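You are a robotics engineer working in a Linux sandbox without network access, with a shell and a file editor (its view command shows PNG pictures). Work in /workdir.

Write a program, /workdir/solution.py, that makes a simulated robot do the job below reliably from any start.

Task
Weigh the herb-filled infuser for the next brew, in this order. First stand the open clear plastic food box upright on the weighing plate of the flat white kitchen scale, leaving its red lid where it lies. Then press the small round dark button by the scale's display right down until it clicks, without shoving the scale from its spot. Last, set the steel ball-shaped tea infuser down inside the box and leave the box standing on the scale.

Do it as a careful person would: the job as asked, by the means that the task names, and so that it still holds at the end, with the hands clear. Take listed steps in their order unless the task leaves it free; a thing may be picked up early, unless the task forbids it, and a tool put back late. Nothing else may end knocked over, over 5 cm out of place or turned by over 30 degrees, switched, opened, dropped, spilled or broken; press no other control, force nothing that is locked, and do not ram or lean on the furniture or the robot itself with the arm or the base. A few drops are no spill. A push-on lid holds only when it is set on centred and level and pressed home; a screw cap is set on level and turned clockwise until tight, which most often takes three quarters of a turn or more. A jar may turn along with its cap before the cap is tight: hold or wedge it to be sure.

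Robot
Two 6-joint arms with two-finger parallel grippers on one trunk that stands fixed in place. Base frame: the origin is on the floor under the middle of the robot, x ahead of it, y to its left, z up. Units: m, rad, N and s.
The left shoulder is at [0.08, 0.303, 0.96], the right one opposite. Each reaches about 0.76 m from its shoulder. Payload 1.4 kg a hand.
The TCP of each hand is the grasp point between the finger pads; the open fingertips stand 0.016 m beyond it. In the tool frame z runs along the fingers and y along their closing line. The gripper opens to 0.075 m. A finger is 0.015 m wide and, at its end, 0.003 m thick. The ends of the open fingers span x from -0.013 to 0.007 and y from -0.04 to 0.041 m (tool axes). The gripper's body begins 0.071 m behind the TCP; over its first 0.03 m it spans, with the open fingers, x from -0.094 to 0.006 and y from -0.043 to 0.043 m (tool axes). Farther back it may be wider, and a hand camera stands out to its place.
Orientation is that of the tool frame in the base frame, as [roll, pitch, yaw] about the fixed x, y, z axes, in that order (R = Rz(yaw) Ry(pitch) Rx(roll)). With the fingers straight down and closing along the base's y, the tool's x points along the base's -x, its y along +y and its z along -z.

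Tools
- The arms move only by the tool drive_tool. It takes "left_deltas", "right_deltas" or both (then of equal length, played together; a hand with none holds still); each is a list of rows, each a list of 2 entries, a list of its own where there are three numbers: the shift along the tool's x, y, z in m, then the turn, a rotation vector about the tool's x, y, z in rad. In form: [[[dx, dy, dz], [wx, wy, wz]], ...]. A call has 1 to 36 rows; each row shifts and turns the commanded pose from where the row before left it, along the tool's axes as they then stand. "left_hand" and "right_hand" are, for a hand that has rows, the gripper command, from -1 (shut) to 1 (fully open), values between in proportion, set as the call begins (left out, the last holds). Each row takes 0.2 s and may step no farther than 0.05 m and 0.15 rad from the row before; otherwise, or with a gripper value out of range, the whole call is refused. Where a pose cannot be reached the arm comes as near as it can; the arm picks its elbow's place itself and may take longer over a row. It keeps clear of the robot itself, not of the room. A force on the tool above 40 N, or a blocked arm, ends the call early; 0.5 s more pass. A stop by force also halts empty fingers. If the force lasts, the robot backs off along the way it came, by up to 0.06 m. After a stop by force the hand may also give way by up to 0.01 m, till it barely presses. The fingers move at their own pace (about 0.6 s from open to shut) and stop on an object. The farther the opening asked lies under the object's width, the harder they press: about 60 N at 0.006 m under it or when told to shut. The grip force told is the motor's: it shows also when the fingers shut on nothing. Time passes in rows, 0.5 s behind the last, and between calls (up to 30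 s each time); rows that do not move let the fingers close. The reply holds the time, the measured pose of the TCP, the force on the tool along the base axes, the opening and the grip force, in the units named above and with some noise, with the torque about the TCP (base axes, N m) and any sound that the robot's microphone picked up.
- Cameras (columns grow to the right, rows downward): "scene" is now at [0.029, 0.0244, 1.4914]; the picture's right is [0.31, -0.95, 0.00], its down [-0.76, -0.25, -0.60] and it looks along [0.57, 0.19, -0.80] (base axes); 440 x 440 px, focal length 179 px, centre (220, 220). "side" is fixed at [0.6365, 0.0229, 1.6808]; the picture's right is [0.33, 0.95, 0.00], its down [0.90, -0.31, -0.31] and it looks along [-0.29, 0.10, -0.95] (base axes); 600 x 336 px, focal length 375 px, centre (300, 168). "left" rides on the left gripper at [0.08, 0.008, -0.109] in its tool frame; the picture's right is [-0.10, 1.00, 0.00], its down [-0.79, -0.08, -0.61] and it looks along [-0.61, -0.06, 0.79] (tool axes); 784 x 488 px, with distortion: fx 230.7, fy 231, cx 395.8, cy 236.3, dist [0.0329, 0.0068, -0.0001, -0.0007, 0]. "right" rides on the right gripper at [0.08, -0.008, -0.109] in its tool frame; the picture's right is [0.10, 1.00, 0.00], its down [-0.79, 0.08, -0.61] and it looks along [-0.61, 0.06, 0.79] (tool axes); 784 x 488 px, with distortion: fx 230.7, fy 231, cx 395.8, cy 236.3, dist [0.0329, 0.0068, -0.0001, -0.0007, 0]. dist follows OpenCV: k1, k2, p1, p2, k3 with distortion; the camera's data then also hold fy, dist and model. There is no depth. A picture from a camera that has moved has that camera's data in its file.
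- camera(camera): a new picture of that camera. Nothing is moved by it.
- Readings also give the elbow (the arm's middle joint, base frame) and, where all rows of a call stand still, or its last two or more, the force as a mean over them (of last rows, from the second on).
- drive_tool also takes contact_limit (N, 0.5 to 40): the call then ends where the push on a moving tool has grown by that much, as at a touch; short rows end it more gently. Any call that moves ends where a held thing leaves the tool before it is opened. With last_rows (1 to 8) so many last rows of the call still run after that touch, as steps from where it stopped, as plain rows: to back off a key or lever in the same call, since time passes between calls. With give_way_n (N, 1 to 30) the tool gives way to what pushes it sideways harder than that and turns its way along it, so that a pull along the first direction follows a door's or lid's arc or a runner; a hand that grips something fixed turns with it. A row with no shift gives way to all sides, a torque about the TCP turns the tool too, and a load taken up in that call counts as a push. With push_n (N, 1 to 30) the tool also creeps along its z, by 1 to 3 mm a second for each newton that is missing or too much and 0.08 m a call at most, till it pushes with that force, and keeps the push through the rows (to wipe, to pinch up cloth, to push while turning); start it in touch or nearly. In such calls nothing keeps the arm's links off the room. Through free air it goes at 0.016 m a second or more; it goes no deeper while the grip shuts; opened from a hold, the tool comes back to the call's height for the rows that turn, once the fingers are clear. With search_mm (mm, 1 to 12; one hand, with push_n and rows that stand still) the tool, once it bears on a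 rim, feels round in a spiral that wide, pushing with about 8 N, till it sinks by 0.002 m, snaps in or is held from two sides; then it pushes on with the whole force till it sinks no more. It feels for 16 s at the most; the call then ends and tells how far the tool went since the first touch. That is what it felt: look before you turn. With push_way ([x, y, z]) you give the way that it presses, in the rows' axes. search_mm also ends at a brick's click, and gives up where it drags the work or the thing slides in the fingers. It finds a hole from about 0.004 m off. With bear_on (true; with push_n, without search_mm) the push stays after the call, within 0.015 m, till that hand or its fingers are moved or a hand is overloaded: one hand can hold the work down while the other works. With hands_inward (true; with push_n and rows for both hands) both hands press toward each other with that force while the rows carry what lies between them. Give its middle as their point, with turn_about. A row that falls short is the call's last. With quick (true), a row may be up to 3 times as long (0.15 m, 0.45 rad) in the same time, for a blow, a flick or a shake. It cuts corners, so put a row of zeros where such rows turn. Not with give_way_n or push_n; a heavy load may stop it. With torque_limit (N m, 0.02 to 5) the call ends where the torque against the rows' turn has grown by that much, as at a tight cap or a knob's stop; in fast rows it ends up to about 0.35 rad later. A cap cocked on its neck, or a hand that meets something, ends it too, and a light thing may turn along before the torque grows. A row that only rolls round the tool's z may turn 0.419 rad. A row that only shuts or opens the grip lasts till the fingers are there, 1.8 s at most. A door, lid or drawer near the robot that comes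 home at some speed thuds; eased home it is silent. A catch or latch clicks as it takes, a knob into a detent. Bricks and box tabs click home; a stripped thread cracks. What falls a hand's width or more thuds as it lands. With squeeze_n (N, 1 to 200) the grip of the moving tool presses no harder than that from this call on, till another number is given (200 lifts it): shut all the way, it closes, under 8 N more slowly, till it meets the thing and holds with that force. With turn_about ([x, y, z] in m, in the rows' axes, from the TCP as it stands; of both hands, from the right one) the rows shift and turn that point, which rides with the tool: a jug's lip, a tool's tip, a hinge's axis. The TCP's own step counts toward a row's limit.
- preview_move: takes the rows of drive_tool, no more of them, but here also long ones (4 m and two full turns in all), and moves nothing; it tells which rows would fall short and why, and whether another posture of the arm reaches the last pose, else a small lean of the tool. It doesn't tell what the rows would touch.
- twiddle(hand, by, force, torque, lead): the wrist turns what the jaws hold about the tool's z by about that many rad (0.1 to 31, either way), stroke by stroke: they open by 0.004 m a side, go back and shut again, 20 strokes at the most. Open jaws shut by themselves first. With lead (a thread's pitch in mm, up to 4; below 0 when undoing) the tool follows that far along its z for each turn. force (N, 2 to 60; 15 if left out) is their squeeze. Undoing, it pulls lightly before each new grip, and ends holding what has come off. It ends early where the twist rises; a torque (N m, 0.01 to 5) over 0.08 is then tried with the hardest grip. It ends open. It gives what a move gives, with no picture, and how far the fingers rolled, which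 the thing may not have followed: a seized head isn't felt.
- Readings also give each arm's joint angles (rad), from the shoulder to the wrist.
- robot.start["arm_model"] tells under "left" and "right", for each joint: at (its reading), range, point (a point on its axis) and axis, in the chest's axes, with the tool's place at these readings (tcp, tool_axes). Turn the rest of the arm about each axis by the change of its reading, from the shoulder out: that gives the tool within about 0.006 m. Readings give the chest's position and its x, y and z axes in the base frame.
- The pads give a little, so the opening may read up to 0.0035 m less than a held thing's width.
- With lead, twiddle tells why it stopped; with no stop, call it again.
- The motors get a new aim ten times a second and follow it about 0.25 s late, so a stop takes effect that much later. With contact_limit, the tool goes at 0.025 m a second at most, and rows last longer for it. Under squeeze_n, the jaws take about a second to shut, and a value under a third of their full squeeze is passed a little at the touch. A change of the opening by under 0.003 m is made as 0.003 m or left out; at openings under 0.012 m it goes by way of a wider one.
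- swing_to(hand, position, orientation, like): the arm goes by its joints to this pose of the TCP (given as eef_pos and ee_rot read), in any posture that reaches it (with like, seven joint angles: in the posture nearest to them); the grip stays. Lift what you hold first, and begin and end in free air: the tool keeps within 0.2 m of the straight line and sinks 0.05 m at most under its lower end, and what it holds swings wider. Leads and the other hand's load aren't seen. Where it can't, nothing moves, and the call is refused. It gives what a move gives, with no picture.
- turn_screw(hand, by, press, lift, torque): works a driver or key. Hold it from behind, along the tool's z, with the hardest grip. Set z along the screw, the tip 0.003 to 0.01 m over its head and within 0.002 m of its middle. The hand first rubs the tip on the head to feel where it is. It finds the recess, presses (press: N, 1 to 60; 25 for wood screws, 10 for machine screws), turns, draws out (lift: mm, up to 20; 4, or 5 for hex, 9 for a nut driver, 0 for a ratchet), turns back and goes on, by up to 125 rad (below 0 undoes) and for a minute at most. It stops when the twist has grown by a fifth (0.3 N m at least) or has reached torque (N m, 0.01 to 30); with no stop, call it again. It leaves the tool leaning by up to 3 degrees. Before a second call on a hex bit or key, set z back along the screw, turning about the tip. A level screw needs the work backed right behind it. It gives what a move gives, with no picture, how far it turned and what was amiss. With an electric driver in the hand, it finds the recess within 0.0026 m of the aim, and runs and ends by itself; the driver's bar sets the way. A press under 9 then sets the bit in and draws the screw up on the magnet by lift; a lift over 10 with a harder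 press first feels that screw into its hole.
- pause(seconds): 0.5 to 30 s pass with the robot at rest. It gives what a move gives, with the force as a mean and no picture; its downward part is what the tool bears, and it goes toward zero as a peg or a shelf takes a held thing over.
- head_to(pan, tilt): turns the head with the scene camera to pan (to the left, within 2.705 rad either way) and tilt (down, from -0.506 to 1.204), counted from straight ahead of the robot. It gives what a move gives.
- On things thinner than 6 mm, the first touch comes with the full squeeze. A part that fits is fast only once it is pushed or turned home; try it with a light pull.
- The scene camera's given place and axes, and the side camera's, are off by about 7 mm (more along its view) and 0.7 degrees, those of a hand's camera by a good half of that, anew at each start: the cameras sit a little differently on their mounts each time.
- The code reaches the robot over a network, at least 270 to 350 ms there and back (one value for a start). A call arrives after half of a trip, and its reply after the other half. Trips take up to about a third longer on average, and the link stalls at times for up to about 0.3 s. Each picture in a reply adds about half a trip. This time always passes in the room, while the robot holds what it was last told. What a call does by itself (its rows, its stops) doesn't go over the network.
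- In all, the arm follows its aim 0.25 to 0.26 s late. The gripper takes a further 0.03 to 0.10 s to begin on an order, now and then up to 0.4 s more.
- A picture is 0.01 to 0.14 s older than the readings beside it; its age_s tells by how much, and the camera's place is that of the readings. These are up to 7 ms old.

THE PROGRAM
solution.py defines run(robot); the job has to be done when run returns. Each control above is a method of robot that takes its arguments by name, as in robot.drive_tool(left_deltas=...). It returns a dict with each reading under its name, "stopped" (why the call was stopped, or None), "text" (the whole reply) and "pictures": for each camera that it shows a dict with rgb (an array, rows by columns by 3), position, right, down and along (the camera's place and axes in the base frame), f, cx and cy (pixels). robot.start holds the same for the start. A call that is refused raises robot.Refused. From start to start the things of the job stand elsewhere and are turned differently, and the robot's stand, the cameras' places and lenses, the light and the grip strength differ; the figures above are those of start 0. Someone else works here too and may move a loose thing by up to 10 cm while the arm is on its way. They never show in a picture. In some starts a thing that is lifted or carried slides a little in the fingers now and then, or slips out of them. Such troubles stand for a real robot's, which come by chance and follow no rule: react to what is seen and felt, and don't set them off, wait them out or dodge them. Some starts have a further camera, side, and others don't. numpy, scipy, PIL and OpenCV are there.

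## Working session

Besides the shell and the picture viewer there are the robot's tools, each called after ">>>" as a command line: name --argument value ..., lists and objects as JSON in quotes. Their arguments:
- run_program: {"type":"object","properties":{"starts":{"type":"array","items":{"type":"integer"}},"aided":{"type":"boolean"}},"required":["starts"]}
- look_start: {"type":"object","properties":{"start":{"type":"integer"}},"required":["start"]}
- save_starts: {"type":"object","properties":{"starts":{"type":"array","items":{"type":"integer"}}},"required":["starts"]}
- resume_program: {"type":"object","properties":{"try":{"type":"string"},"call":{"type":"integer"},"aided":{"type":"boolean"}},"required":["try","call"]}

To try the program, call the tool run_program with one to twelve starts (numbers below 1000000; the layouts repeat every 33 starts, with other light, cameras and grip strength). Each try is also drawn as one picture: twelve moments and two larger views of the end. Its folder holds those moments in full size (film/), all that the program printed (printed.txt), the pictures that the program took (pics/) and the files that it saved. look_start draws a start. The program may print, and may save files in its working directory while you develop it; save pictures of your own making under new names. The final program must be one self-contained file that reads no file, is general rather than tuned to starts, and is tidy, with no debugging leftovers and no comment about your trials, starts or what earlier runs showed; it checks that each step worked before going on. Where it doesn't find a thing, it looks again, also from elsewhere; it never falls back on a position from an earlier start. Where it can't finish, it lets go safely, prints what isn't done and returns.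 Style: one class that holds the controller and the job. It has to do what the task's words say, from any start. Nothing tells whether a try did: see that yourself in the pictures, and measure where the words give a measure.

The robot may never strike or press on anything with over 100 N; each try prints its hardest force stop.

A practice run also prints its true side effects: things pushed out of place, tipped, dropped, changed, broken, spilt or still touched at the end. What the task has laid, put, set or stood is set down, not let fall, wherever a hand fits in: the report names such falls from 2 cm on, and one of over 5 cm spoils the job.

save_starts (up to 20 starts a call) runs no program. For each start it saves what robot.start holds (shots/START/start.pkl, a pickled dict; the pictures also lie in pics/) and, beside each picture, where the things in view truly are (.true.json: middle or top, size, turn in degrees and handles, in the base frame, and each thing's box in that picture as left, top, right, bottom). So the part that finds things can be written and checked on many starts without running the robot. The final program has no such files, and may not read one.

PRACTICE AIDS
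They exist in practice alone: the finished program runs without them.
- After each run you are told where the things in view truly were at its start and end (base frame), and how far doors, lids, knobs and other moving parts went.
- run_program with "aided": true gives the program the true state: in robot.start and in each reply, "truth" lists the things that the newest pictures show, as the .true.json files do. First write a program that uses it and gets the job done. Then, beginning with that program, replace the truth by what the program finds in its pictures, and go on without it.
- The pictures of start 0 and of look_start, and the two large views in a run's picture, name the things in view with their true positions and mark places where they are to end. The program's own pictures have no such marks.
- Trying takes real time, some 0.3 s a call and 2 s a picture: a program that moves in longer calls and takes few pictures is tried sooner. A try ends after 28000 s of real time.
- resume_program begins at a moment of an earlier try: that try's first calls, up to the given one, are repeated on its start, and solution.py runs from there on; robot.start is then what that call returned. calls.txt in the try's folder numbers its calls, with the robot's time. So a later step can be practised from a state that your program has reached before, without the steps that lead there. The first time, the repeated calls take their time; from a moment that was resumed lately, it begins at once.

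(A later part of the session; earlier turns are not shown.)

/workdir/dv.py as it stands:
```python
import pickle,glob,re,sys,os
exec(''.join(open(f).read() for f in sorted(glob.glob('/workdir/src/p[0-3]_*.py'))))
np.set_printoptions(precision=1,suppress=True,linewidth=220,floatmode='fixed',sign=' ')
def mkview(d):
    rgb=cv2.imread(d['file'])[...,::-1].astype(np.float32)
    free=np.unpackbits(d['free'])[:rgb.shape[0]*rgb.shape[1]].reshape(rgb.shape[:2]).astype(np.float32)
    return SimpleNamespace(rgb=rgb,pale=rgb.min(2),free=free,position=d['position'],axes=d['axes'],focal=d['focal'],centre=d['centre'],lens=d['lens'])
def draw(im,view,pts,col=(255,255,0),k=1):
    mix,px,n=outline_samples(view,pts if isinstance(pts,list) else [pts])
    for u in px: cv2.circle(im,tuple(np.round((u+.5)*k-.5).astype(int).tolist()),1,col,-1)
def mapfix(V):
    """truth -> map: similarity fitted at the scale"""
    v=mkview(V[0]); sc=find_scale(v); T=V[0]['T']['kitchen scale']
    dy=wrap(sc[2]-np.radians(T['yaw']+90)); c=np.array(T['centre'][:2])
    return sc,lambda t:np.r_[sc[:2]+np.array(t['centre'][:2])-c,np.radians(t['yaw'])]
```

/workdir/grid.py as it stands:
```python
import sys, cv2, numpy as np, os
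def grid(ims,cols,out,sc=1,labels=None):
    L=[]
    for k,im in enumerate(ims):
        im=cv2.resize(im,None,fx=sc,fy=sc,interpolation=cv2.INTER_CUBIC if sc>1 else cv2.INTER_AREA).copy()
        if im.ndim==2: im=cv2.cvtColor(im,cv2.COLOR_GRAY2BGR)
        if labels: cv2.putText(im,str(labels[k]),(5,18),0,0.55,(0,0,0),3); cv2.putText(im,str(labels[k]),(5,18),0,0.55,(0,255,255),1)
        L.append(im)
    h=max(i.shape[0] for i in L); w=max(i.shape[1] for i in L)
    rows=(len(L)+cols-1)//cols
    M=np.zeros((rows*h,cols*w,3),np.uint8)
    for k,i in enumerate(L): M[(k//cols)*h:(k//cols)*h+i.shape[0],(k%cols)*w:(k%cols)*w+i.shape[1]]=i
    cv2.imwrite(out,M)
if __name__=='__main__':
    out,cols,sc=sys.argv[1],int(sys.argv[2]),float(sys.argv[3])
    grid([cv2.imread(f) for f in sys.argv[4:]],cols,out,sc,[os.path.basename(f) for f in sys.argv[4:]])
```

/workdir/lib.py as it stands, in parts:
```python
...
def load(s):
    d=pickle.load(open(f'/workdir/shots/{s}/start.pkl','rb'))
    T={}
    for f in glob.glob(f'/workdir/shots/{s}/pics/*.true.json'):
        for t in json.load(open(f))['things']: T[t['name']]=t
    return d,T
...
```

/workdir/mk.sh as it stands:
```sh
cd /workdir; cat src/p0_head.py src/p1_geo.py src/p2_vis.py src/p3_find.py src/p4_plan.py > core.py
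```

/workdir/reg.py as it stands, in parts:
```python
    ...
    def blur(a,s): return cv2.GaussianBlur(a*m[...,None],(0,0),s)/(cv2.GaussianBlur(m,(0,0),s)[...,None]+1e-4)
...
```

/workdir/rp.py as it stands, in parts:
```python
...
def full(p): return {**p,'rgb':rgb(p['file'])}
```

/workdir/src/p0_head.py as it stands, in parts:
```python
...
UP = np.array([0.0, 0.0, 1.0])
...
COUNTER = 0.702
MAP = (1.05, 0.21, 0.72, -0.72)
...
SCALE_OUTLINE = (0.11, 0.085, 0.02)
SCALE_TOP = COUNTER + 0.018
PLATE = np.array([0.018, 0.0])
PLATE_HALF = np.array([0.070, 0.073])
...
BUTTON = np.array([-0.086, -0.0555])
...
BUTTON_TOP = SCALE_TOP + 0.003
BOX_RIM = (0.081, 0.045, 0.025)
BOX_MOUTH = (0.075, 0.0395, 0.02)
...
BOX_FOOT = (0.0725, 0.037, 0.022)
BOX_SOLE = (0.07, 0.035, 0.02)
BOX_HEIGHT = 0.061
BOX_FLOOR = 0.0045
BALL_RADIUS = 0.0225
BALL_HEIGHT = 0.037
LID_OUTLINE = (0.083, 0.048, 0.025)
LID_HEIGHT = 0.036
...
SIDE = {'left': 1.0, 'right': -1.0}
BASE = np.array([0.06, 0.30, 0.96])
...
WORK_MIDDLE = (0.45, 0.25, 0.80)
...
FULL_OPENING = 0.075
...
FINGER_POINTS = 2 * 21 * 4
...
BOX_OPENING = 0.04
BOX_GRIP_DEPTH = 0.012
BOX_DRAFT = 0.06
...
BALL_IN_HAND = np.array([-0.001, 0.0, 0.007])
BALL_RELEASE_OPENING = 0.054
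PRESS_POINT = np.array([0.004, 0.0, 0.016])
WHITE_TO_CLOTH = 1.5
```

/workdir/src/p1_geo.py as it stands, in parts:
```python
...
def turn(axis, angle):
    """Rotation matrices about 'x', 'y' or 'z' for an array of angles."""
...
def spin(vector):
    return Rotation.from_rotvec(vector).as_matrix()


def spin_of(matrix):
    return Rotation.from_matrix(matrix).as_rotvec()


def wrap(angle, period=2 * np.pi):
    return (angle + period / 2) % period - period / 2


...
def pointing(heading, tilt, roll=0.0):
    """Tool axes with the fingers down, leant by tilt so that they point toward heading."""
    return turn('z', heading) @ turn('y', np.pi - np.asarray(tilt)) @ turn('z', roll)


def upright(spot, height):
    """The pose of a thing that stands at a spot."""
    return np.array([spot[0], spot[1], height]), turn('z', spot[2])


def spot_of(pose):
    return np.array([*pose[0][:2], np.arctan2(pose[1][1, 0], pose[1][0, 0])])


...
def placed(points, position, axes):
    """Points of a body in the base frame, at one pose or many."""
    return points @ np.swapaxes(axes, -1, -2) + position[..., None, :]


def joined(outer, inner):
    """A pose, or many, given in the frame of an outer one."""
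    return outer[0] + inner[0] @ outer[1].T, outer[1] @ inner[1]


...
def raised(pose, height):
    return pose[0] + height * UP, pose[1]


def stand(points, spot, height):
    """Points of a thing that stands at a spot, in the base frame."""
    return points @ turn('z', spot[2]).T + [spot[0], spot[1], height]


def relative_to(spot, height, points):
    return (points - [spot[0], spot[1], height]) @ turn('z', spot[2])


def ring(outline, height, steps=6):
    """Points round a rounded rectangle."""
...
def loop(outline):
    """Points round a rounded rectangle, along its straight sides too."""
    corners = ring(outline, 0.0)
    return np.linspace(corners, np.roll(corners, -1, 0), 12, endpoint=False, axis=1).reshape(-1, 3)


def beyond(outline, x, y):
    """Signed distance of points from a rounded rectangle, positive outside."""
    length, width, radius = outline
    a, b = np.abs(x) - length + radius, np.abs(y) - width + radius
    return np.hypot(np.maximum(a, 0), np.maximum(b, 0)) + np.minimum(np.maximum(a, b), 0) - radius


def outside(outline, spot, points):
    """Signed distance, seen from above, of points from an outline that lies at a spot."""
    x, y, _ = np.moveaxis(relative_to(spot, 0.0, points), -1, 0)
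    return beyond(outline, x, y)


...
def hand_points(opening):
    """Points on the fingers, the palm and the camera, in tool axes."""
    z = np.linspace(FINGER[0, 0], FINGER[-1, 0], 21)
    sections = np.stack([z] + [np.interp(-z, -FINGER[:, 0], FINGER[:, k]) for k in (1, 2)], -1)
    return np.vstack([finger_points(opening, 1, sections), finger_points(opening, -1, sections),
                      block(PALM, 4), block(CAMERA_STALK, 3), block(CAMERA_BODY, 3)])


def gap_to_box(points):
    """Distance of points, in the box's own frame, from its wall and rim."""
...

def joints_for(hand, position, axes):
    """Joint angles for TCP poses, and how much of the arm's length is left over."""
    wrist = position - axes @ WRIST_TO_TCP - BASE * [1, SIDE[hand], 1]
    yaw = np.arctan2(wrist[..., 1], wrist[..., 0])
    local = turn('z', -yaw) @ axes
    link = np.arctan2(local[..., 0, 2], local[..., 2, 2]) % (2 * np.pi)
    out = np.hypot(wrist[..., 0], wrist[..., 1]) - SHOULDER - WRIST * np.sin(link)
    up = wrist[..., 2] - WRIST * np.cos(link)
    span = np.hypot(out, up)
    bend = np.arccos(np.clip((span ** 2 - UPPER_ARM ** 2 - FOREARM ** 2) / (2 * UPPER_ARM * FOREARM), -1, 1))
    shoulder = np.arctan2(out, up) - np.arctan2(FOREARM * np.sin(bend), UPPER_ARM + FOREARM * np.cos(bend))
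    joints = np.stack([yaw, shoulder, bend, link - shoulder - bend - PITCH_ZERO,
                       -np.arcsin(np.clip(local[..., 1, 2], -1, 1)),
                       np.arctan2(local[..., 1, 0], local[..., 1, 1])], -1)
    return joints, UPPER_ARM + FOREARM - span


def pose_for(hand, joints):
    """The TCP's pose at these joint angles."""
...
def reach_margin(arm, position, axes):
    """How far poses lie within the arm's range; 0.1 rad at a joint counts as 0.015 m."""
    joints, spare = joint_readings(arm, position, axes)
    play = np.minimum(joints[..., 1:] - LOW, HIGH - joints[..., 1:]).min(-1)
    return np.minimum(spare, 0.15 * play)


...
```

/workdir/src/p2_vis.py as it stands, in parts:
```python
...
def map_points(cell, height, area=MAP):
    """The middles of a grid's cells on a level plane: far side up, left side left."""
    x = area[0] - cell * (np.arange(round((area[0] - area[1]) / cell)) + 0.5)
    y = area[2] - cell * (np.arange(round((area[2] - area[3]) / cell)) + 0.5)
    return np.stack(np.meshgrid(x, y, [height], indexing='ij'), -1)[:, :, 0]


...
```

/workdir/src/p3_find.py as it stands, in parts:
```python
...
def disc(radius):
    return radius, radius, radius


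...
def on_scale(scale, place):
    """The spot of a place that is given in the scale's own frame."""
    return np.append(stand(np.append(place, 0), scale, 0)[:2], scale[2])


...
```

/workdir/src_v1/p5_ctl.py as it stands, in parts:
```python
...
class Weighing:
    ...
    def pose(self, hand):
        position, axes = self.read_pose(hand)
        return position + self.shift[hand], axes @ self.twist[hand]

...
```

```bash
cd /workdir; cat > src/p4_plan.py <<'EOF'


# ---------------------------------------------------------------- planning
# Costs count about 1 for a small drawback; a plan over HOPELESS is not tried.

def choices(**ranges):
    """Every combination of the given values, as flat arrays by name."""
    grids = np.meshgrid(*ranges.values(), indexing='ij')
    return SimpleNamespace(**{name: grid.ravel() for name, grid in zip(ranges, grids)})


def picked(table, rows):
    """Some rows of a table of arrays."""
    return SimpleNamespace(**{name: column[rows] for name, column in vars(table).items()})


def degrees(first, last, step):
    return np.radians(np.arange(first, last + step / 2, step))


def lack(value, wanted):
    """By how many mm a margin falls short of the wanted one."""
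    return 1000 * np.maximum(wanted - value, 0)


def obstacles(scene, without=None):
    """What stands on the counter, as (outline, spot, top)."""
    things = {'scale': (SCALE_OUTLINE, scene.scale, BUTTON_TOP)}
    if scene.lid is not None:
        things['lid'] = np.add(LID_OUTLINE, 0.012), scene.lid, COUNTER + LID_HEIGHT
    if scene.box is not None:
        things['box'] = BOX_RIM, spot_of(scene.box), placed(BOX_BODIES[0], *scene.box)[:, 2].max()
    if scene.ball is not None:
        things['ball'] = disc(BALL_RADIUS), spot_of(scene.ball), scene.ball[0][2] + BALL_HEIGHT
    return [thing for name, thing in things.items() if name != without]


def clear_heights(position, axes, points, things, clearance):
    """For each pose, the lowest height of the TCP at which the tool's points pass over everything."""
    points = placed(points, position, axes)
    ground = np.full(points.shape[:-1], COUNTER)
    for outline, spot, top in things:
        ground[(outside(outline, spot, points) < 0.025) & (ground < top)] = top
    return position[:, 2] + (ground - points[..., 2]).max(1) + clearance


def crowding(position, axes, opening, things):
    """The cost of poses at which the hand comes close to things or its body to the counter."""
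    points = placed(hand_points(opening), position, axes)
    gap = points[..., FINGER_POINTS:, 2].min(-1) - COUNTER - 0.003
    for outline, spot, top in things:
        gap = np.minimum(gap, np.maximum(outside(outline, spot, points), points[..., 2] - top).min(-1))
    return 0.1 * lack(gap, 0.018) + lack(gap, 0.006)


def strain(arm, position, axes):
    """The cost of poses near the end of an arm's range, there or on the way down to them,
    and of those from which its camera looks out too flat."""
    margin = np.minimum(reach_margin(arm, position, axes), reach_margin(arm, position + 0.07 * UP, axes))
    flat = np.maximum(axes[..., 2, 2] + np.cos(0.65), 0)
    return 0.04 * lack(margin, 0.035) + 0.5 * lack(margin, 0.014) + 6 * flat


def plan_reach(arm, target, point, opening, things, tilt):
    """The best pose that brings a point of the tool to a target from above, with about that tilt."""
    options = choices(aside=degrees(-100, 100, 10), tilt=degrees(0, 50, 2.5))
    axes = pointing(bearing(arm.hand, target) + options.aside, options.tilt)
    position = target - axes @ point
    cost = (2 * np.abs(options.tilt - tilt) + 0.5 * np.abs(options.aside)
            + crowding(position, axes, opening, things) + strain(arm, position, axes))
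    k = cost.argmin()
    return SimpleNamespace(hand=arm.hand, pose=(position[k], axes[k]), cost=cost[k])


def plan_ball_grip(arm, foot, things):
    return plan_reach(arm, foot + BALL_HEIGHT / 2 * UP, BALL_IN_HAND, FULL_OPENING, things, 0.3)


def ball_entries(options):
    """Adds to ways of holding the ball over the box's floor their TCP pose, in the box's
    frame, and their cost."""
    axes = pointing(options.heading, options.tilt, options.roll)
    middle = np.stack([options.x, options.y, BOX_FLOOR + BALL_HEIGHT / 2 + options.drop], -1)
    position = middle - axes @ BALL_IN_HAND
    points = placed(hand_points(BALL_RELEASE_OPENING), position, axes)
    fingers, rest = points[:, :FINGER_POINTS], points[:, FINGER_POINTS:]
    astride = np.maximum(-beyond(BOX_MOUTH, fingers[..., 0], fingers[..., 1]), fingers[..., 2] - BOX_HEIGHT)
    gap = np.min([gap_to_box(points).min(1), astride.min(1) + 0.004, fingers[..., 2].min(1) - BOX_FLOOR,
                  rest[..., 2].min(1) - 0.008, -beyond(BOX_FOOT, options.x, options.y) - BALL_RADIUS + 0.001], 0)
    cost = (100 * options.drop + 0.5 * lack(-options.drop, -0.012) + 0.15 * lack(gap, 0.007) + lack(gap, 0.004)
            + 0.2 * np.abs(options.roll) + 10 * np.abs(options.x))
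    return SimpleNamespace(**{**vars(options), 'position': position, 'axes': axes, 'cost': cost})


def ball_entry_table():
    """The better part of a coarse grid of ball entries."""
    options = choices(heading=degrees(0, 345, 15), tilt=degrees(15, 55, 5), roll=degrees(-45, 45, 15),
                      x=[-0.015, 0.0, 0.015], y=[-0.005, 0.0, 0.005], drop=[0.0, 0.005, 0.01, 0.015])
    parts = np.array_split(np.arange(len(options.x)), 40)
    costs = np.concatenate([ball_entries(picked(options, part)).cost for part in parts])
    return ball_entries(picked(options, np.argsort(costs)[:1500]))


def entry_costs(arm, entries, box):
    return entries.cost + strain(arm, *joined(box, (entries.position, entries.axes)))


def plan_ball_entry(arm, entries, box):
    """The best pose at which to let the ball go in the box."""
    steps = dict(heading=0.13, tilt=0.045, roll=0.13, x=0.008, y=0.003, drop=0.0025)
    for part in (1.0, 0.5, 0.25):
        best = vars(picked(entries, entry_costs(arm, entries, box).argmin()))
        options = choices(**{name: best[name] + part * step * np.array([-1, 0, 1]) for name, step in steps.items()})
        entries = ball_entries(picked(options, options.drop >= 0))
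    costs = entry_costs(arm, entries, box)
    best = picked(entries, costs.argmin())
    return SimpleNamespace(pose=joined(box, (best.position, best.axes)), cost=costs.min())


def free_places(scene, outline, headings):
    """Spots between the arms where a thing could be put down on bare cloth with room round it."""
    mask = cv2.blur(scene.cloth[0.006][1], (3, 3))
    options = choices(x=np.arange(0.42, 0.63, 0.035), y=np.arange(-0.24, 0.25, 0.04), heading=headings)
    spots = []
    for spot in np.transpose([options.x, options.y, options.heading]):
        round_it = stand(loop(np.add(outline, 0.02)), spot, COUNTER)
        cells = ((np.array([MAP[0], MAP[2]]) - round_it[:, :2]) / 0.006).astype(int)
        gap = min(outside(other, place, round_it).min() for other, place, _ in obstacles(scene))
        if mask[tuple(cells.T)].mean() > 0.93 and gap > 0.015:
            spots.append(spot)
    return spots


def plan_ball_move(arms, scene, entries):
    """Which hand takes the ball how, and where it lets go: in the box, or else where
    the other hand can take over."""
    things = obstacles(scene, 'ball')
    picks = {hand: plan_ball_grip(arm, scene.ball[0], things) for hand, arm in arms.items()}
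    ends = {hand: plan_ball_entry(arm, entries, scene.box) for hand, arm in arms.items()}
    plans = [SimpleNamespace(hand=hand, pick=picks[hand].pose, end=ends[hand].pose, in_box=True,
                             cost=picks[hand].cost + ends[hand].cost) for hand in arms]
    if min(plan.cost for plan in plans) > HANDOVER:
        for spot in free_places(scene, disc(BALL_RADIUS + 0.01), [0.0]):
            there = {hand: plan_ball_grip(arm, upright(spot, COUNTER)[0], things) for hand, arm in arms.items()}
            onward = HANDOVER + min(there[hand].cost + ends[hand].cost for hand in arms)
            plans += [SimpleNamespace(hand=hand, pick=picks[hand].pose, end=there[hand].pose, in_box=False,
                                      cost=picks[hand].cost + there[hand].cost + onward) for hand in arms]
    return min(plans, key=lambda plan: plan.cost)


def box_grips():
    """Pinches of the box's wall: their TCP pose, in the box's frame, and their cost."""
    options = choices(wall=np.arange(4), facing=[1, -1], along=[-0.03, -0.02, -0.01, 0.0, 0.01], tilt=degrees(0, 55, 5))
    normal = options.wall * np.pi / 2
    short = options.wall % 2 == 0
    out = np.where(short, BOX_MOUTH[0], BOX_MOUTH[1]) + 0.001
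    position = np.stack([out, options.facing * options.along, np.full_like(out, BOX_HEIGHT - BOX_GRIP_DEPTH)], -1)
    position = (turn('z', normal) @ position[..., None])[..., 0]
    axes = turn('z', normal) @ turn('y', BOX_DRAFT) @ pointing(options.facing * np.pi / 2, options.tilt)
    points = placed(hand_points(BOX_OPENING), position, axes)
    gap = np.minimum(gap_to_box(points).min(1), points[..., 2].min(1) - 0.015)
    pinched = placed(hand_points(0.0)[:FINGER_POINTS], position, axes)
    sideways = np.abs(np.where(short[:, None], pinched[..., 1], pinched[..., 0]))
    straight = np.where(short, BOX_RIM[1], BOX_RIM[0]) - BOX_RIM[2]
    curved = np.where(pinched[..., 2] < BOX_HEIGHT, sideways, 0).max(1) - straight
    cost = (1.5 * short + 30 * np.abs(options.along) + 0.6 * np.abs(options.tilt - 0.25)
            + 0.3 * lack(gap, 0.006) + 0.3 * lack(-curved, -0.003))
    return picked(SimpleNamespace(position=position, axes=axes, cost=cost), cost < 4)


def plate_goals(arms, scene, entries):
    """Poses for the box on the weighing plate, with a cost that favours the plate's middle,
    room by the button and an easy way in for the ball."""
    middle, button = on_scale(scene.scale, PLATE), upright(on_scale(scene.scale, BUTTON), BUTTON_TOP)[0]
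    fetch = dict.fromkeys(arms, 0.0)
    if scene.ball is not None:
        fetch = {hand: plan_ball_grip(arm, scene.ball[0], []).cost for hand, arm in arms.items()}
    fetch = {hand: min(cost, min(fetch.values()) + HANDOVER + 1) for hand, cost in fetch.items()}
    goals = []
    for back in (0.0, 0.01, 0.02):
        for way in degrees(-40, 40, 40) if back else [0.0]:
            for heading in degrees(0, 170, 10):
                spot = np.array([middle[0] - back * np.cos(way), middle[1] - back * np.sin(way), heading])
                sole = relative_to(scene.scale, 0, stand(ring(BOX_SOLE, 0), spot, 0))[:, :2] - PLATE
                overhang = (np.abs(sole) - PLATE_HALF).max()
                room = outside(BOX_RIM, spot, button)
                cost = (min(fetch[hand] + entry_costs(arm, entries, upright(spot, SCALE_TOP)).min()
                            for hand, arm in arms.items())
                        + 30 * back + 1500 * back ** 2 + 0.15 * lack(-overhang, -0.003)
                        + 0.04 * lack(room, 0.05) + 0.3 * lack(room, 0.03))
                goals += [(upright(spot + [0, 0, half], SCALE_TOP), cost) for half in (0.0, np.pi)]
    return goals


def carry_way(hand, start, end, count=12):
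    """TCP poses on the straight way between two, turning the way that keeps the wrist unwound."""
    def wound(pose):
        outward = bearing(hand, pose[0])
        return outward + wrap(np.arctan2(pose[1][1, 1], pose[1][0, 1]) - np.pi / 2 - outward)

    angle = wound(end) - wound(start)
    rest = spin_of(start[1].T @ turn('z', -angle) @ end[1])
    part = np.linspace(0, 1, count)
    return np.linspace(start[0], end[0], count), turn('z', part * angle) @ start[1] @ spin(part[:, None] * rest)


def plan_box_move(arms, scene, entries):
    """Which hand takes the box how, and where it stands it: on the plate, or else where
    the other hand can take over."""
    grips, things = box_grips(), obstacles(scene, 'box')
    tool = grips.position, grips.axes

    def costs(arm, goals):
        return np.array([cost + strain(arm, *joined(pose, tool)) for pose, cost in goals])

    goals = plate_goals(arms, scene, entries)
    onward = {hand: grips.cost + costs(arm, goals).min(0) for hand, arm in arms.items()}
    for spot in free_places(scene, BOX_RIM, degrees(0, 330, 30)):
        poses = joined(upright(spot, COUNTER), tool)
        cost = min((onward[hand] + strain(arm, *poses)).min() for hand, arm in arms.items())
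        goals.append((upright(spot, COUNTER), cost + HANDOVER))
    picks = joined(scene.box, tool)
    first = grips.cost + crowding(*picks, BOX_OPENING, things)
    total = np.array([first + strain(arm, *picks) + costs(arm, goals) for arm in arms.values()])
    for index in np.argsort(total, axis=None)[:300]:
        a, g, k = np.unravel_index(index, total.shape)
        arm, goal, grip = list(arms.values())[a], goals[g][0], (tool[0][k], tool[1][k])
        way = carry_way(arm.hand, raised(joined(scene.box, grip), 0.04), raised(joined(goal, grip), 0.03))
        if reach_margin(arm, *way).min() > 0.006:
            return SimpleNamespace(hand=arm.hand, grip=grip, goal=goal, cost=total[a, g, k])
    return SimpleNamespace(cost=np.inf)
EOF
python3 - <<'EOF'
s=open('src/p1_geo.py').read()
s=s.replace('''def joints_for(''','''def bearing(hand, position):
    """The heading from an arm's base to a place."""
    return np.arctan2(position[1] - BASE[1] * SIDE[hand], position[0] - BASE[0])


def joints_for(''')
open('src/p1_geo.py','w').write(s)
s=open('src/p0_head.py').read()
s=s.replace("WHITE_TO_CLOTH = 1.5\n","WHITE_TO_CLOTH = 1.5\nHANDOVER = 3.0\nHOPELESS = 25.0\n")
open('src/p0_head.py','w').write(s)
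EOF
cat > t_plan3.py <<'EOF'
from dv import *
exec(open('src/p4_plan.py').read())
from lib import load
import time
t=time.time(); E=ball_entry_table(); print(time.time()-t,len(E.cost),E.cost[[0,500,-1]],len(box_grips().cost))
def mkarm(h,b):
    a=SimpleNamespace(hand=h,bias=np.zeros(6),shift=np.zeros(3),twist=np.eye(3),sightings=[]); a.bias[3]=b
    m=np.array(WORK_MIDDLE)*[1,SIDE[h],1]; a.shift=m-pose_for(h,joints_for(h,m,pointing(0,0))[0]+a.bias)[0]; return a
tilt=lambda p:np.degrees(np.arccos(-p[1][2,2]))
b=float(sys.argv[1])
for s in range(20):
    d,T=load(s); arms={h:mkarm(h,b) for h in SIDE}
    sp=lambda n,o=0:np.r_[T[n]['centre'][:2],np.radians(T[n].get('yaw',0)+o)]
    M=(map_points(.006,COUNTER)[...,0]>.39).astype(np.float32)
    sc=SimpleNamespace(scale=sp('kitchen scale',90),box=upright(sp('food box'),COUNTER),ball=upright(sp('steel tea infuser')*[1,1,0],COUNTER),lid=None,cloth={.006:(None,M)})
    o='%d scale %s'%(s,(sc.scale*[100,100,57.3]).round().astype(int).tolist()); t=time.time()
    for _ in range(3):
        p=plan_box_move(arms,sc,E); a=arms[p.hand]
        o+=' | BOX %s c%.1f t%.0f %s m%.0f,%.0f'%(p.hand[0],p.cost,tilt(p.grip),'short' if abs(p.grip[0][0])>.06 else '',1000*reach_margin(a,*joined(sc.box,p.grip)),1000*reach_margin(a,*joined(p.goal,p.grip)))
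        sc.box=p.goal
        if p.goal[0][2]>.71: o+=' back%.0f'%(1000*np.linalg.norm(p.goal[0][:2]-on_scale(sc.scale,PLATE)[:2])); break
    pr=min((plan_reach(a,upright(on_scale(sc.scale,BUTTON),BUTTON_TOP)[0],PRESS_POINT,0.,obstacles(sc,'scale'),.15) for a in arms.values()),key=lambda p:p.cost)
    o+=' | BUT %s c%.1f t%.0f'%(pr.hand[0],pr.cost,tilt(pr.pose))
    for _ in range(3):
        p=plan_ball_move(arms,sc,E); a=arms[p.hand]; c=p.end[0]+p.end[1]@BALL_IN_HAND
        o+=' | BALL %s c%.1f t%.0f,%.0f m%.0f,%.0f'%(p.hand[0],p.cost,tilt(p.pick),tilt(p.end),1000*reach_margin(a,*p.pick),1000*reach_margin(a,*p.end))
        if p.in_box:
            g=gap_to_box(relative_to(spot_of(sc.box),SCALE_TOP,placed(hand_points(BALL_RELEASE_OPENING),*p.end))).min()
            o+=' drop%.0f gap%.1f'%(1000*(c[2]-SCALE_TOP-BOX_FLOOR-BALL_HEIGHT/2),1000*g); break
        sc.ball=upright(np.r_[c[:2],0],COUNTER)
    print(o,'%.0fs'%(time.time()-t),flush=True)
EOF
python3 t_plan3.py 0 > v/p0.txt & python3 t_plan3.py 0.08 > v/p1.txt; wait; cat v/p0.txt; echo; cat v/p1.txt
```

```text
1.1662395000457764 1500 [ 0.0000  0.6047  1.0908] 372
0 scale [49, 7, -2] | BOX l c0.4 t15  m127,77 back0 | BUT l c0.0 t8 | BALL r c0.4 t28,34 m47,44 drop0 gap7.2 1s
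1 scale [60, 3, 18] | BOX l c2.0 t35  m95,43 back10 | BUT r c0.5 t20 | BALL l c0.9 t28,38 m40,41 drop3 gap6.2 1s
2 scale [56, 2, 24] | BOX l c1.0 t30  m109,47 back0 | BUT r c0.1 t13 | BALL r c0.5 t28,39 m41,40 drop0 gap6.8 1s
3 scale [57, -11, 11] | BOX l c2.6 t45  m40,36 back0 | BUT r c0.0 t10 | BALL r c0.4 t28,30 m39,49 drop0 gap8.5 1s
4 scale [52, -2, 40] | BOX l c0.1 t25  m75,48 back0 | BUT r c0.0 t8 | BALL r c0.0 t18,30 m157,47 drop0 gap8.5 1s
5 scale [49, 9, -16] | BOX l c0.0 t15  m103,72 back0 | BUT l c0.0 t8 | BALL r c0.0 t18,34 m134,43 drop0 gap7.1 1s
6 scale [68, 2, 25] | BOX l c26.7 t45 short m145,29 back20 | BUT r c1.0 t38 | BALL l c8.7 t18,45 m42,11 drop13 gap3.8 2s
7 scale [50, -3, 11] | BOX l c0.5 t25  m113,56 back0 | BUT r c0.3 t15 | BALL r c0.4 t28,21 m42,45 drop0 gap8.0 1s
8 scale [55, -2, -8] | BOX l c1.0 t35  m32,37 back0 | BUT l c0.4 t20 | BALL r c0.0 t18,35 m102,44 drop0 gap7.0 1s
9 scale [58, 2, 24] | BOX l c2.6 t35  m25,44 back0 | BUT r c0.3 t18 | BALL r c1.2 t23,39 m40,21 drop1 gap6.7 1s
10 scale [58, -5, -4] | BOX r c1.2 t40  m39,41 back0 | BUT r c0.3 t15 | BALL r c0.0 t18,37 m156,41 drop0 gap7.0 1s
11 scale [65, -8, 1] | BOX r c5.6 t45  m61,23 back10 | BUT r c0.4 t20 | BALL r c1.4 t18,42 m91,28 drop6 gap6.9 1s
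12 scale [60, 2, 0] | BOX l c2.4 t35  m73,44 back10 | BUT r c0.3 t18 | BALL r c1.1 t18,39 m125,20 drop1 gap6.7 1s
13 scale [58, 2, -18] | BOX l c1.8 t35  m35,45 back10 | BUT l c0.3 t18 | BALL r c0.5 t18,39 m82,32 drop0 gap6.8 1s
14 scale [52, -2, 12] | BOX l c0.1 t25  m62,49 back0 | BUT r c0.3 t15 | BALL r c0.4 t18,27 m141,44 drop0 gap7.4 1s
15 scale [68, -5, -15] | BOX r c20.2 t45 short m50,22 back20 | BUT r c0.7 t28 | BALL r c5.4 t18,45 m164,14 drop9 gap3.9 1s
16 scale [60, 5, 0] | BOX l c4.3 t35  m149,48 back20 | BUT r c0.5 t23 | BALL r c1.5 t18,42 m151,20 drop1 gap5.0 1s
17 scale [44, -4, 18] | BOX l c0.0 t15  m68,59 back0 | BUT r c0.2 t10 | BALL r c0.4 t18,15 m147,76 drop0 gap14.5 1s
18 scale [55, -3, -17] | BOX l c0.3 t35  m43,47 back0 | BUT r c0.0 t10 | BALL r c0.1 t20,30 m45,43 drop0 gap7.8 1s
19 scale [53, 3, 4] | BOX l c0.1 t25  m126,49 back0 | BUT r c0.0 t10 | BALL r c0.0 t18,34 m51,43 drop0 gap7.2 1s

1.1104958057403564 1500 [ 0.0000  0.6047  1.0908] 372
0 scale [49, 7, -2] | BOX l c0.2 t15  m145,98 back0 | BUT l c0.0 t10 | BALL r c0.2 t23,30 m44,45 drop0 gap7.5 1s
1 scale [60, 3, 18] | BOX l c1.1 t35  m113,52 back0 | BUT r c0.3 t18 | BALL l c0.8 t25,36 m43,45 drop4 gap7.0 1s
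2 scale [56, 2, 24] | BOX l c0.4 t25  m113,48 back0 | BUT r c0.3 t15 | BALL r c0.3 t25,35 m49,43 drop0 gap7.7 1s
3 scale [57, -11, 11] | BOX l c1.8 t40  m51,44 back0 | BUT r c0.0 t10 | BALL r c0.3 t25,24 m48,45 drop0 gap7.7 1s
4 scale [52, -2, 40] | BOX l c0.1 t20  m73,50 back0 | BUT r c0.0 t8 | BALL r c0.0 t18,25 m164,47 drop-0 gap7.0 1s
5 scale [49, 9, -16] | BOX l c0.0 t15  m121,102 back0 | BUT l c0.0 t8 | BALL r c0.0 t18,33 m152,44 drop0 gap7.8 1s
6 scale [68, 2, 25] | BOX l c16.5 t40 short m147,30 back20 | BUT r c0.9 t35 | BALL l c2.6 t18,44 m54,21 drop12 gap6.6 1s
7 scale [50, -3, 11] | BOX l c0.3 t20  m116,56 back0 | BUT r c0.3 t15 | BALL r c0.2 t23,20 m40,59 drop0 gap7.5 1s
8 scale [55, -2, -8] | BOX l c0.3 t30  m43,52 back0 | BUT r c0.0 t10 | BALL r c0.0 t18,30 m121,49 drop0 gap8.5 1s
9 scale [58, 2, 24] | BOX l c1.0 t30  m40,47 back10 | BUT r c0.3 t15 | BALL r c0.1 t20,38 m48,42 drop-0 gap7.6 1s
10 scale [58, -5, -4] | BOX r c0.5 t35  m43,53 back0 | BUT r c0.3 t15 | BALL r c0.0 t18,32 m142,45 drop0 gap7.3 1s
11 scale [65, -8, 1] | BOX r c3.2 t40  m40,29 back0 | BUT r c0.3 t18 | BALL r c1.2 t18,41 m109,34 drop6 gap7.0 1s
12 scale [60, 2, 0] | BOX l c1.4 t35  m76,44 back0 | BUT r c0.2 t15 | BALL r c0.8 t18,39 m143,28 drop1 gap6.7 1s
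13 scale [58, 2, -18] | BOX l c0.8 t35  m54,59 back0 | BUT r c0.2 t13 | BALL r c0.2 t18,39 m101,39 drop0 gap6.8 1s
14 scale [52, -2, 12] | BOX l c0.1 t20  m60,50 back0 | BUT r c0.3 t15 | BALL r c0.4 t18,22 m160,47 drop0 gap7.3 1s
15 scale [68, -5, -15] | BOX r c10.0 t45 short m62,40 back20 | BUT r c0.5 t23 | BALL r c1.8 t18,43 m159,20 drop1 gap4.1 1s
16 scale [60, 5, 0] | BOX l c2.1 t30  m149,50 back10 | BUT r c0.4 t18 | BALL r c1.2 t18,40 m169,20 drop1 gap6.5 1s
17 scale [44, -4, 18] | BOX l c0.0 t15  m68,67 back0 | BUT r c0.2 t10 | BALL r c0.4 t18,15 m133,97 drop0 gap14.5 1s
18 scale [55, -3, -17] | BOX l c0.2 t30  m48,46 back0 | BUT r c0.0 t10 | BALL r c0.0 t18,27 m54,44 drop0 gap8.4 1s
19 scale [53, 3, 4] | BOX l c0.1 t20  m122,58 back0 | BUT l c0.2 t13 | BALL r c0.0 t18,35 m69,44 drop0 gap7.0 1s
```

```bash
cd /workdir; python3 - <<'EOF'
import json
d=json.load(open('shots/6/pics/000_side.true.json'))
for k,v in d.items():
    if k!='things': print(k,str(v)[:400])
for t in d['things']:
    if any(w in t['name'] for w in ('scale','box','plate','button','lid','infuser')): print(t)
EOF
ls runs/006_start6 runs/006_start6/film; python3 t_plan3.py -0.08 | awk '{print}' | grep -E '^(1|3|6|9|11|12|15|16) '
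```

```text
time_s 0.0
{'name': 'food box', 'centre': [0.564, 0.318, 0.732], 'size': [0.162, 0.09, 0.061], 'yaw': 100.0, 'tilt': 0, 'foot_top_z': [0.702, 0.763], 'box': [292, 246, 358, 319]}
{'name': 'kitchen scale pan', 'top': [0.697, 0.031, 0.72], 'size': [0.146, 0.14], 'yaw': -65.0}
{'name': 'kitchen scale tare button', 'centre': [0.627, -0.064, 0.721], 'handles': [[0.627, -0.064, 0.723]], 'moves': 'slides', 'axis': [0.0, 0.0, -1.0], 'now': -0.0, 'shut_open': [0.0, 0.002], 'box': [226, 158, 233, 165]}
{'name': 'steel tea infuser', 'centre': [0.375, -0.124, 0.72], 'size': [0.045, 0.045, 0.037], 'yaw': -89.0, 'tilt': 0, 'foot_top_z': [0.702, 0.739], 'box': [295, 91, 311, 108]}
{'name': 'kitchen scale', 'centre': [0.681, 0.023, 0.711], 'size': [0.17, 0.22, 0.018], 'yaw': -65.0, 'tilt': 0, 'foot_top_z': [0.702, 0.72], 'box': [175, 151, 275, 253]}
runs/006_start6:
calls.txt
film
film.png
log.pkl
pics
printed.txt
solution.py

runs/006_start6/film:
00_0s.png
01_8s.png
02_25s.png
03_43s.png
04_59s.png
05_65s.png
06_76s.png
07_88s.png
08_102s.png
09_122s.png
10_140s.png
11_140s.png
1 scale [60, 3, 18] | BOX l c3.5 t40  m95,45 back10 | BUT r c0.6 t25 | BALL l c1.8 t33,39 m46,31 drop3 gap4.5 1s
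3 scale [57, -11, 11] | BOX l c3.7 t50  m42,44 back0 | BUT r c0.0 t10 | BALL r c0.5 t33,32 m41,43 drop0 gap7.2 1s
6 scale [68, 2, 25] | BOX l c37.4 t50 short m142,20 back20 | BUT r c1.5 t40 | BALL l c19.1 t20,45 m39,-10 drop13 gap4.0 2s
9 scale [58, 2, 24] | BOX l c4.3 t35 short m57,46 back10 | BUT r c0.5 t23 | BALL r c1.8 t28,42 m42,21 drop1 gap5.0 1s
11 scale [65, -8, 1] | BOX r c12.0 t50  m85,20 back20 | BUT r c0.9 t35 | BALL r c1.8 t18,43 m72,20 drop6 gap6.8 1s
12 scale [60, 2, 0] | BOX l c4.5 t40  m73,38 back20 | BUT r c0.5 t23 | BALL r c1.6 t18,42 m106,19 drop2 gap5.9 1s
15 scale [68, -5, -15] | BOX r c30.8 t50 short m52,21 back20 | BUT r c0.8 t30 | BALL r c15.3 t18,45 m145,-5 drop9 gap3.9 1s
16 scale [60, 5, 0] | BOX l c6.8 t40  m148,47 back10 | BUT r c0.6 t25 | BALL r c4.7 t18,18 m132,117 | BALL l c1.7 t33,39 m41,34 drop3 gap4.5 2s
```

>>> look_start --start 6

```text
clock: 0.0
left_eef_pos: [0.2198, 0.5043, 1.0234]
left_ee_rot: [3.128, -0.004, -3.14]
left_ft_force: [-0.1, -1.0, 0.8]
left_torque: [0.0, 0.03, -0.03]
left_gripper_width: 0.0749
left_finger_force: 0.0
left_joint angles: [-0.78, 0.068, 0.0, 1.585, 1.482, 1.583, -0.778]
left_elbow: [0.087, 0.3271, 1.223]
right_eef_pos: [0.2672, -0.0464, 0.9536]
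right_ee_rot: [-3.129, -0.009, -3.131]
right_ft_force: [0.0, -0.8, 0.4]
right_torque: [0.01, -0.03, 0.02]
right_gripper_width: 0.0749
right_finger_force: 0.0
right_joint angles: [0.792, 0.344, 0.0, 1.527, 1.285, 1.574, 0.782]
right_elbow: [0.136, -0.222, 1.2089]
chest position: [0.0001, 0.0001, 0.9601]
chest axes: [[1.0, -0.0002, 0.0], [0.0002, 1.0, 0.0], [0.0, 0.0, 1.0]]
head pan, tilt: [0.131, 0.96]
pictures: runs/008_start6/pics/000_scene.png, runs/008_start6/pics/000_right.png, runs/008_start6/pics/000_left.png, runs/008_start6/pics/000_side.png
```

```bash
cd /workdir; python3 grid.py v/a.png 2 1.6 runs/008_start6/pics/000_scene.png runs/008_start6/pics/000_side.png
```

```text
(no output)
```

View /workdir/v/a.png

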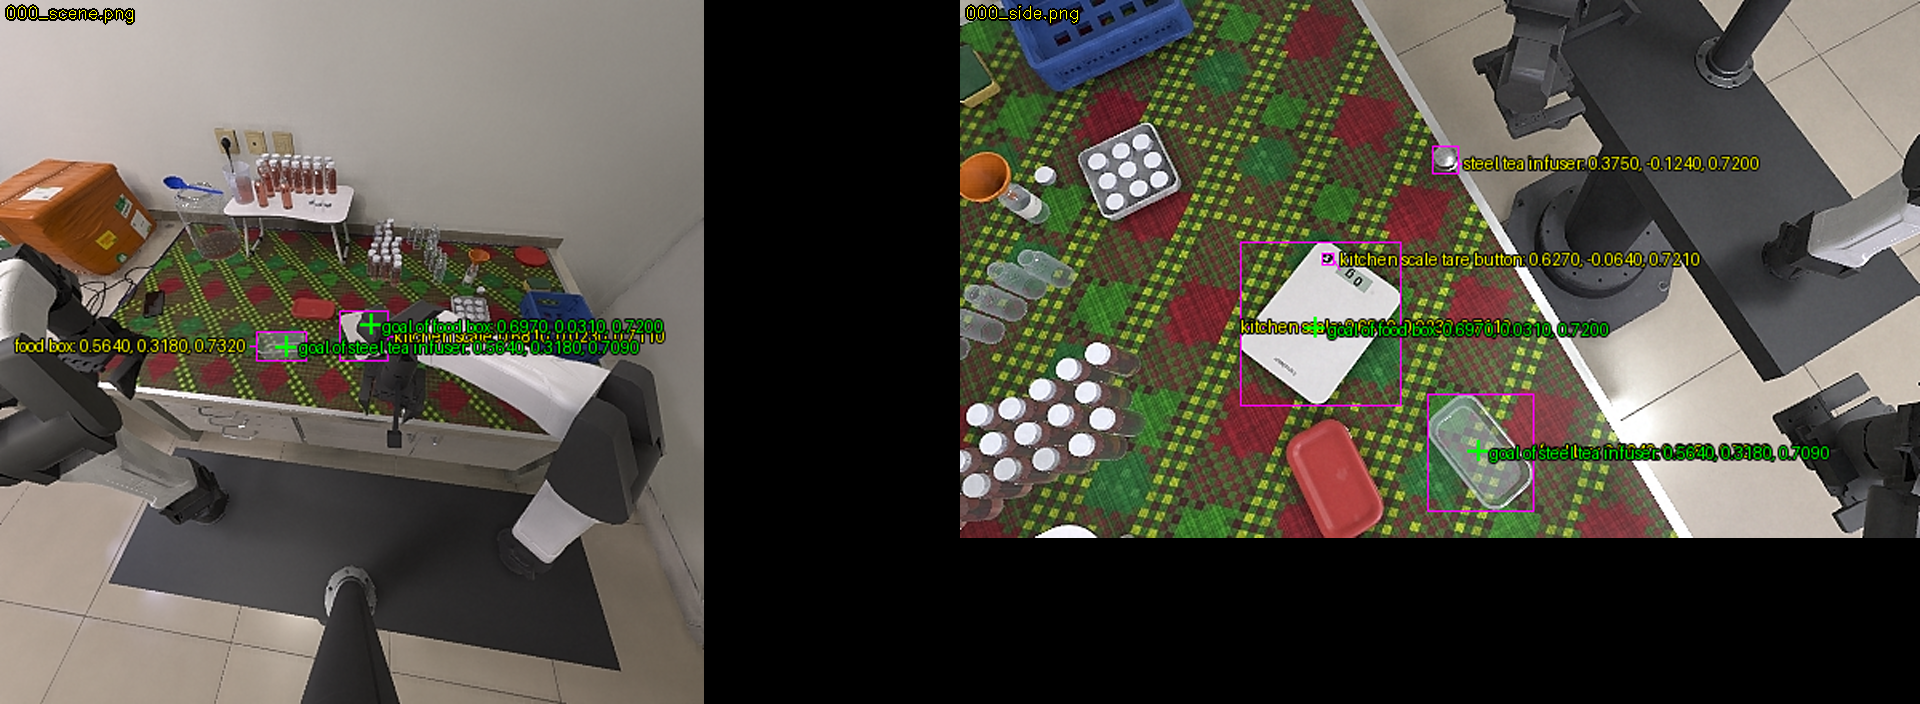

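```bash
cd /workdir; python3 - <<'EOF'
s=open('src/p4_plan.py').read()
s=s.replace('''    cost = (100 * options.drop + 0.5 * lack(-options.drop, -0.012) + 0.15 * lack(gap, 0.007) + lack(gap, 0.004)
            + 0.2 * np.abs(options.roll) + 10 * np.abs(options.x))''','''    cost = (100 * options.drop + 0.3 * lack(-options.drop, -0.014) + lack(-options.drop, -0.035)
            + 0.15 * lack(gap, 0.007) + lack(gap, 0.004) + 0.2 * np.abs(options.roll) + 10 * np.abs(options.x))''')
old=s[s.index('def ball_entry_table'):s.index('def entry_costs')]
new='''def ball_entry_table():
    """A coarse grid of ball entries, each as low as it can well be."""
    drops = [0.0, 0.005, 0.01, 0.014, 0.018, 0.024, 0.032]
    options = choices(heading=degrees(0, 345, 15), tilt=degrees(15, 65, 5), roll=degrees(-45, 45, 15),
                      x=[-0.025, 0.0, 0.025], y=[-0.008, 0.0, 0.008], drop=drops)
    parts = np.array_split(np.arange(len(options.x)), 100)
    costs = np.concatenate([ball_entries(picked(options, part)).cost for part in parts]).reshape(-1, len(drops))
    rows = len(drops) * np.arange(len(costs)) + costs.argmin(1)
    return ball_entries(picked(options, rows[costs.min(1) < np.where(options.tilt[rows] > 0.75, 10, 1.5)]))


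'''
s=s.replace(old,new)
s=s.replace("for back in (0.0, 0.01, 0.02):","for back in (0.0, 0.012, 0.024, 0.034):")
s=s.replace("degrees(-40, 40, 40) if back","degrees(-50, 50, 25) if back")
s=s.replace("+ 0.04 * lack(room, 0.05) + 0.3 * lack(room, 0.03))","+ 0.04 * lack(room, 0.045) + 0.5 * lack(room, 0.025))")
open('src/p4_plan.py','w').write(s)
EOF
sed -i 's/^for s in range(20):/for s in (eval(sys.argv[2]) if len(sys.argv)>2 else range(20)):/' t_plan3.py
(python3 t_plan3.py 0 1,6,11,15,16 > v/p0.txt; python3 t_plan3.py 0.08 6,15 >> v/p0.txt) & python3 t_plan3.py -0.08 1,6,11,15,16 > v/p1.txt; python3 t_plan3.py -0.13 6,11,15 >> v/p1.txt; wait; cat v/p0.txt v/p1.txt
```

```text
2.384601593017578 2432 [ 8.3338  1.4760  7.4718] 372
1 scale [60, 3, 18] | BOX l c1.9 t35  m95,38 back0 | BUT r c0.5 t20 | BALL l c1.3 t28,41 m40,39 drop3 gap5.4 2s
6 scale [68, 2, 25] | BOX l c8.3 t40  m57,26 back24 | BUT r c1.0 t38 | BALL l c3.4 t18,50 m42,18 drop13 gap6.9 3s
11 scale [65, -8, 1] | BOX r c4.0 t40  m43,35 back0 | BUT r c0.6 t20 | BALL r c2.1 t18,42 m91,19 drop7 gap6.7 2s
15 scale [68, -5, -15] | BOX r c8.2 t50 short m65,31 back12 | BUT r c0.7 t28 | BALL r c3.3 t18,51 m164,18 drop12 gap4.9 3s
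16 scale [60, 5, 0] | BOX l c2.9 t35  m149,48 back12 | BUT r c0.5 t23 | BALL r c2.0 t18,43 m151,19 drop7 gap6.6 2s
2.4699928760528564 2432 [ 8.3338  1.4760  7.4718] 372
6 scale [68, 2, 25] | BOX l c6.0 t40  m54,33 back12 | BUT r c0.9 t35 | BALL l c3.1 t18,50 m54,26 drop13 gap6.9 3s
15 scale [68, -5, -15] | BOX r c6.4 t45 short m62,31 back12 | BUT r c0.5 t23 | BALL r c2.3 t18,46 m159,20 drop6 gap4.9 2s
2.437666893005371 2432 [ 8.3338  1.4760  7.4718] 372
1 scale [60, 3, 18] | BOX l c3.0 t40  m95,41 back12 | BUT r c0.6 t25 | BALL l c1.5 t33,41 m46,36 drop4 gap6.7 2s
6 scale [68, 2, 25] | BOX l c12.3 t45  m53,24 back24 | BUT r c1.5 t40 | BALL l c5.3 t20,56 m39,14 drop16 gap4.8 3s
11 scale [65, -8, 1] | BOX r c5.7 t45  m45,39 back0 | BUT r c0.7 t30 | BALL r c2.9 t18,49 m72,26 drop10 gap4.5 2s
15 scale [68, -5, -15] | BOX r c12.4 t50 short m52,34 back24 | BUT r c0.8 t30 | BALL r c4.4 t18,53 m145,16 drop15 gap4.0 3s
16 scale [60, 5, 0] | BOX l c4.3 t40  m148,46 back12 | BUT r c0.6 t25 | BALL r c2.8 t18,48 m132,18 drop11 gap5.9 2s
2.4559686183929443 2432 [ 8.3338  1.4760  7.4718] 372
6 scale [68, 2, 25] | BOX l c15.5 t45  m53,22 back34 | BUT r c1.8 t45 | BALL l c5.7 t23,57 m41,15 drop16 gap4.0 3s
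11 scale [65, -8, 1] | BOX r c7.2 t40  m52,23 back12 | BUT r c0.9 t35 | BALL r c3.2 t18,49 m60,19 drop10 gap4.5 3s
15 scale [68, -5, -15] | BOX r c14.9 t50 short m43,19 back12 | BUT r c0.9 t33 | BALL r c7.6 t18,56 m132,17 drop23 gap4.0 3s
```

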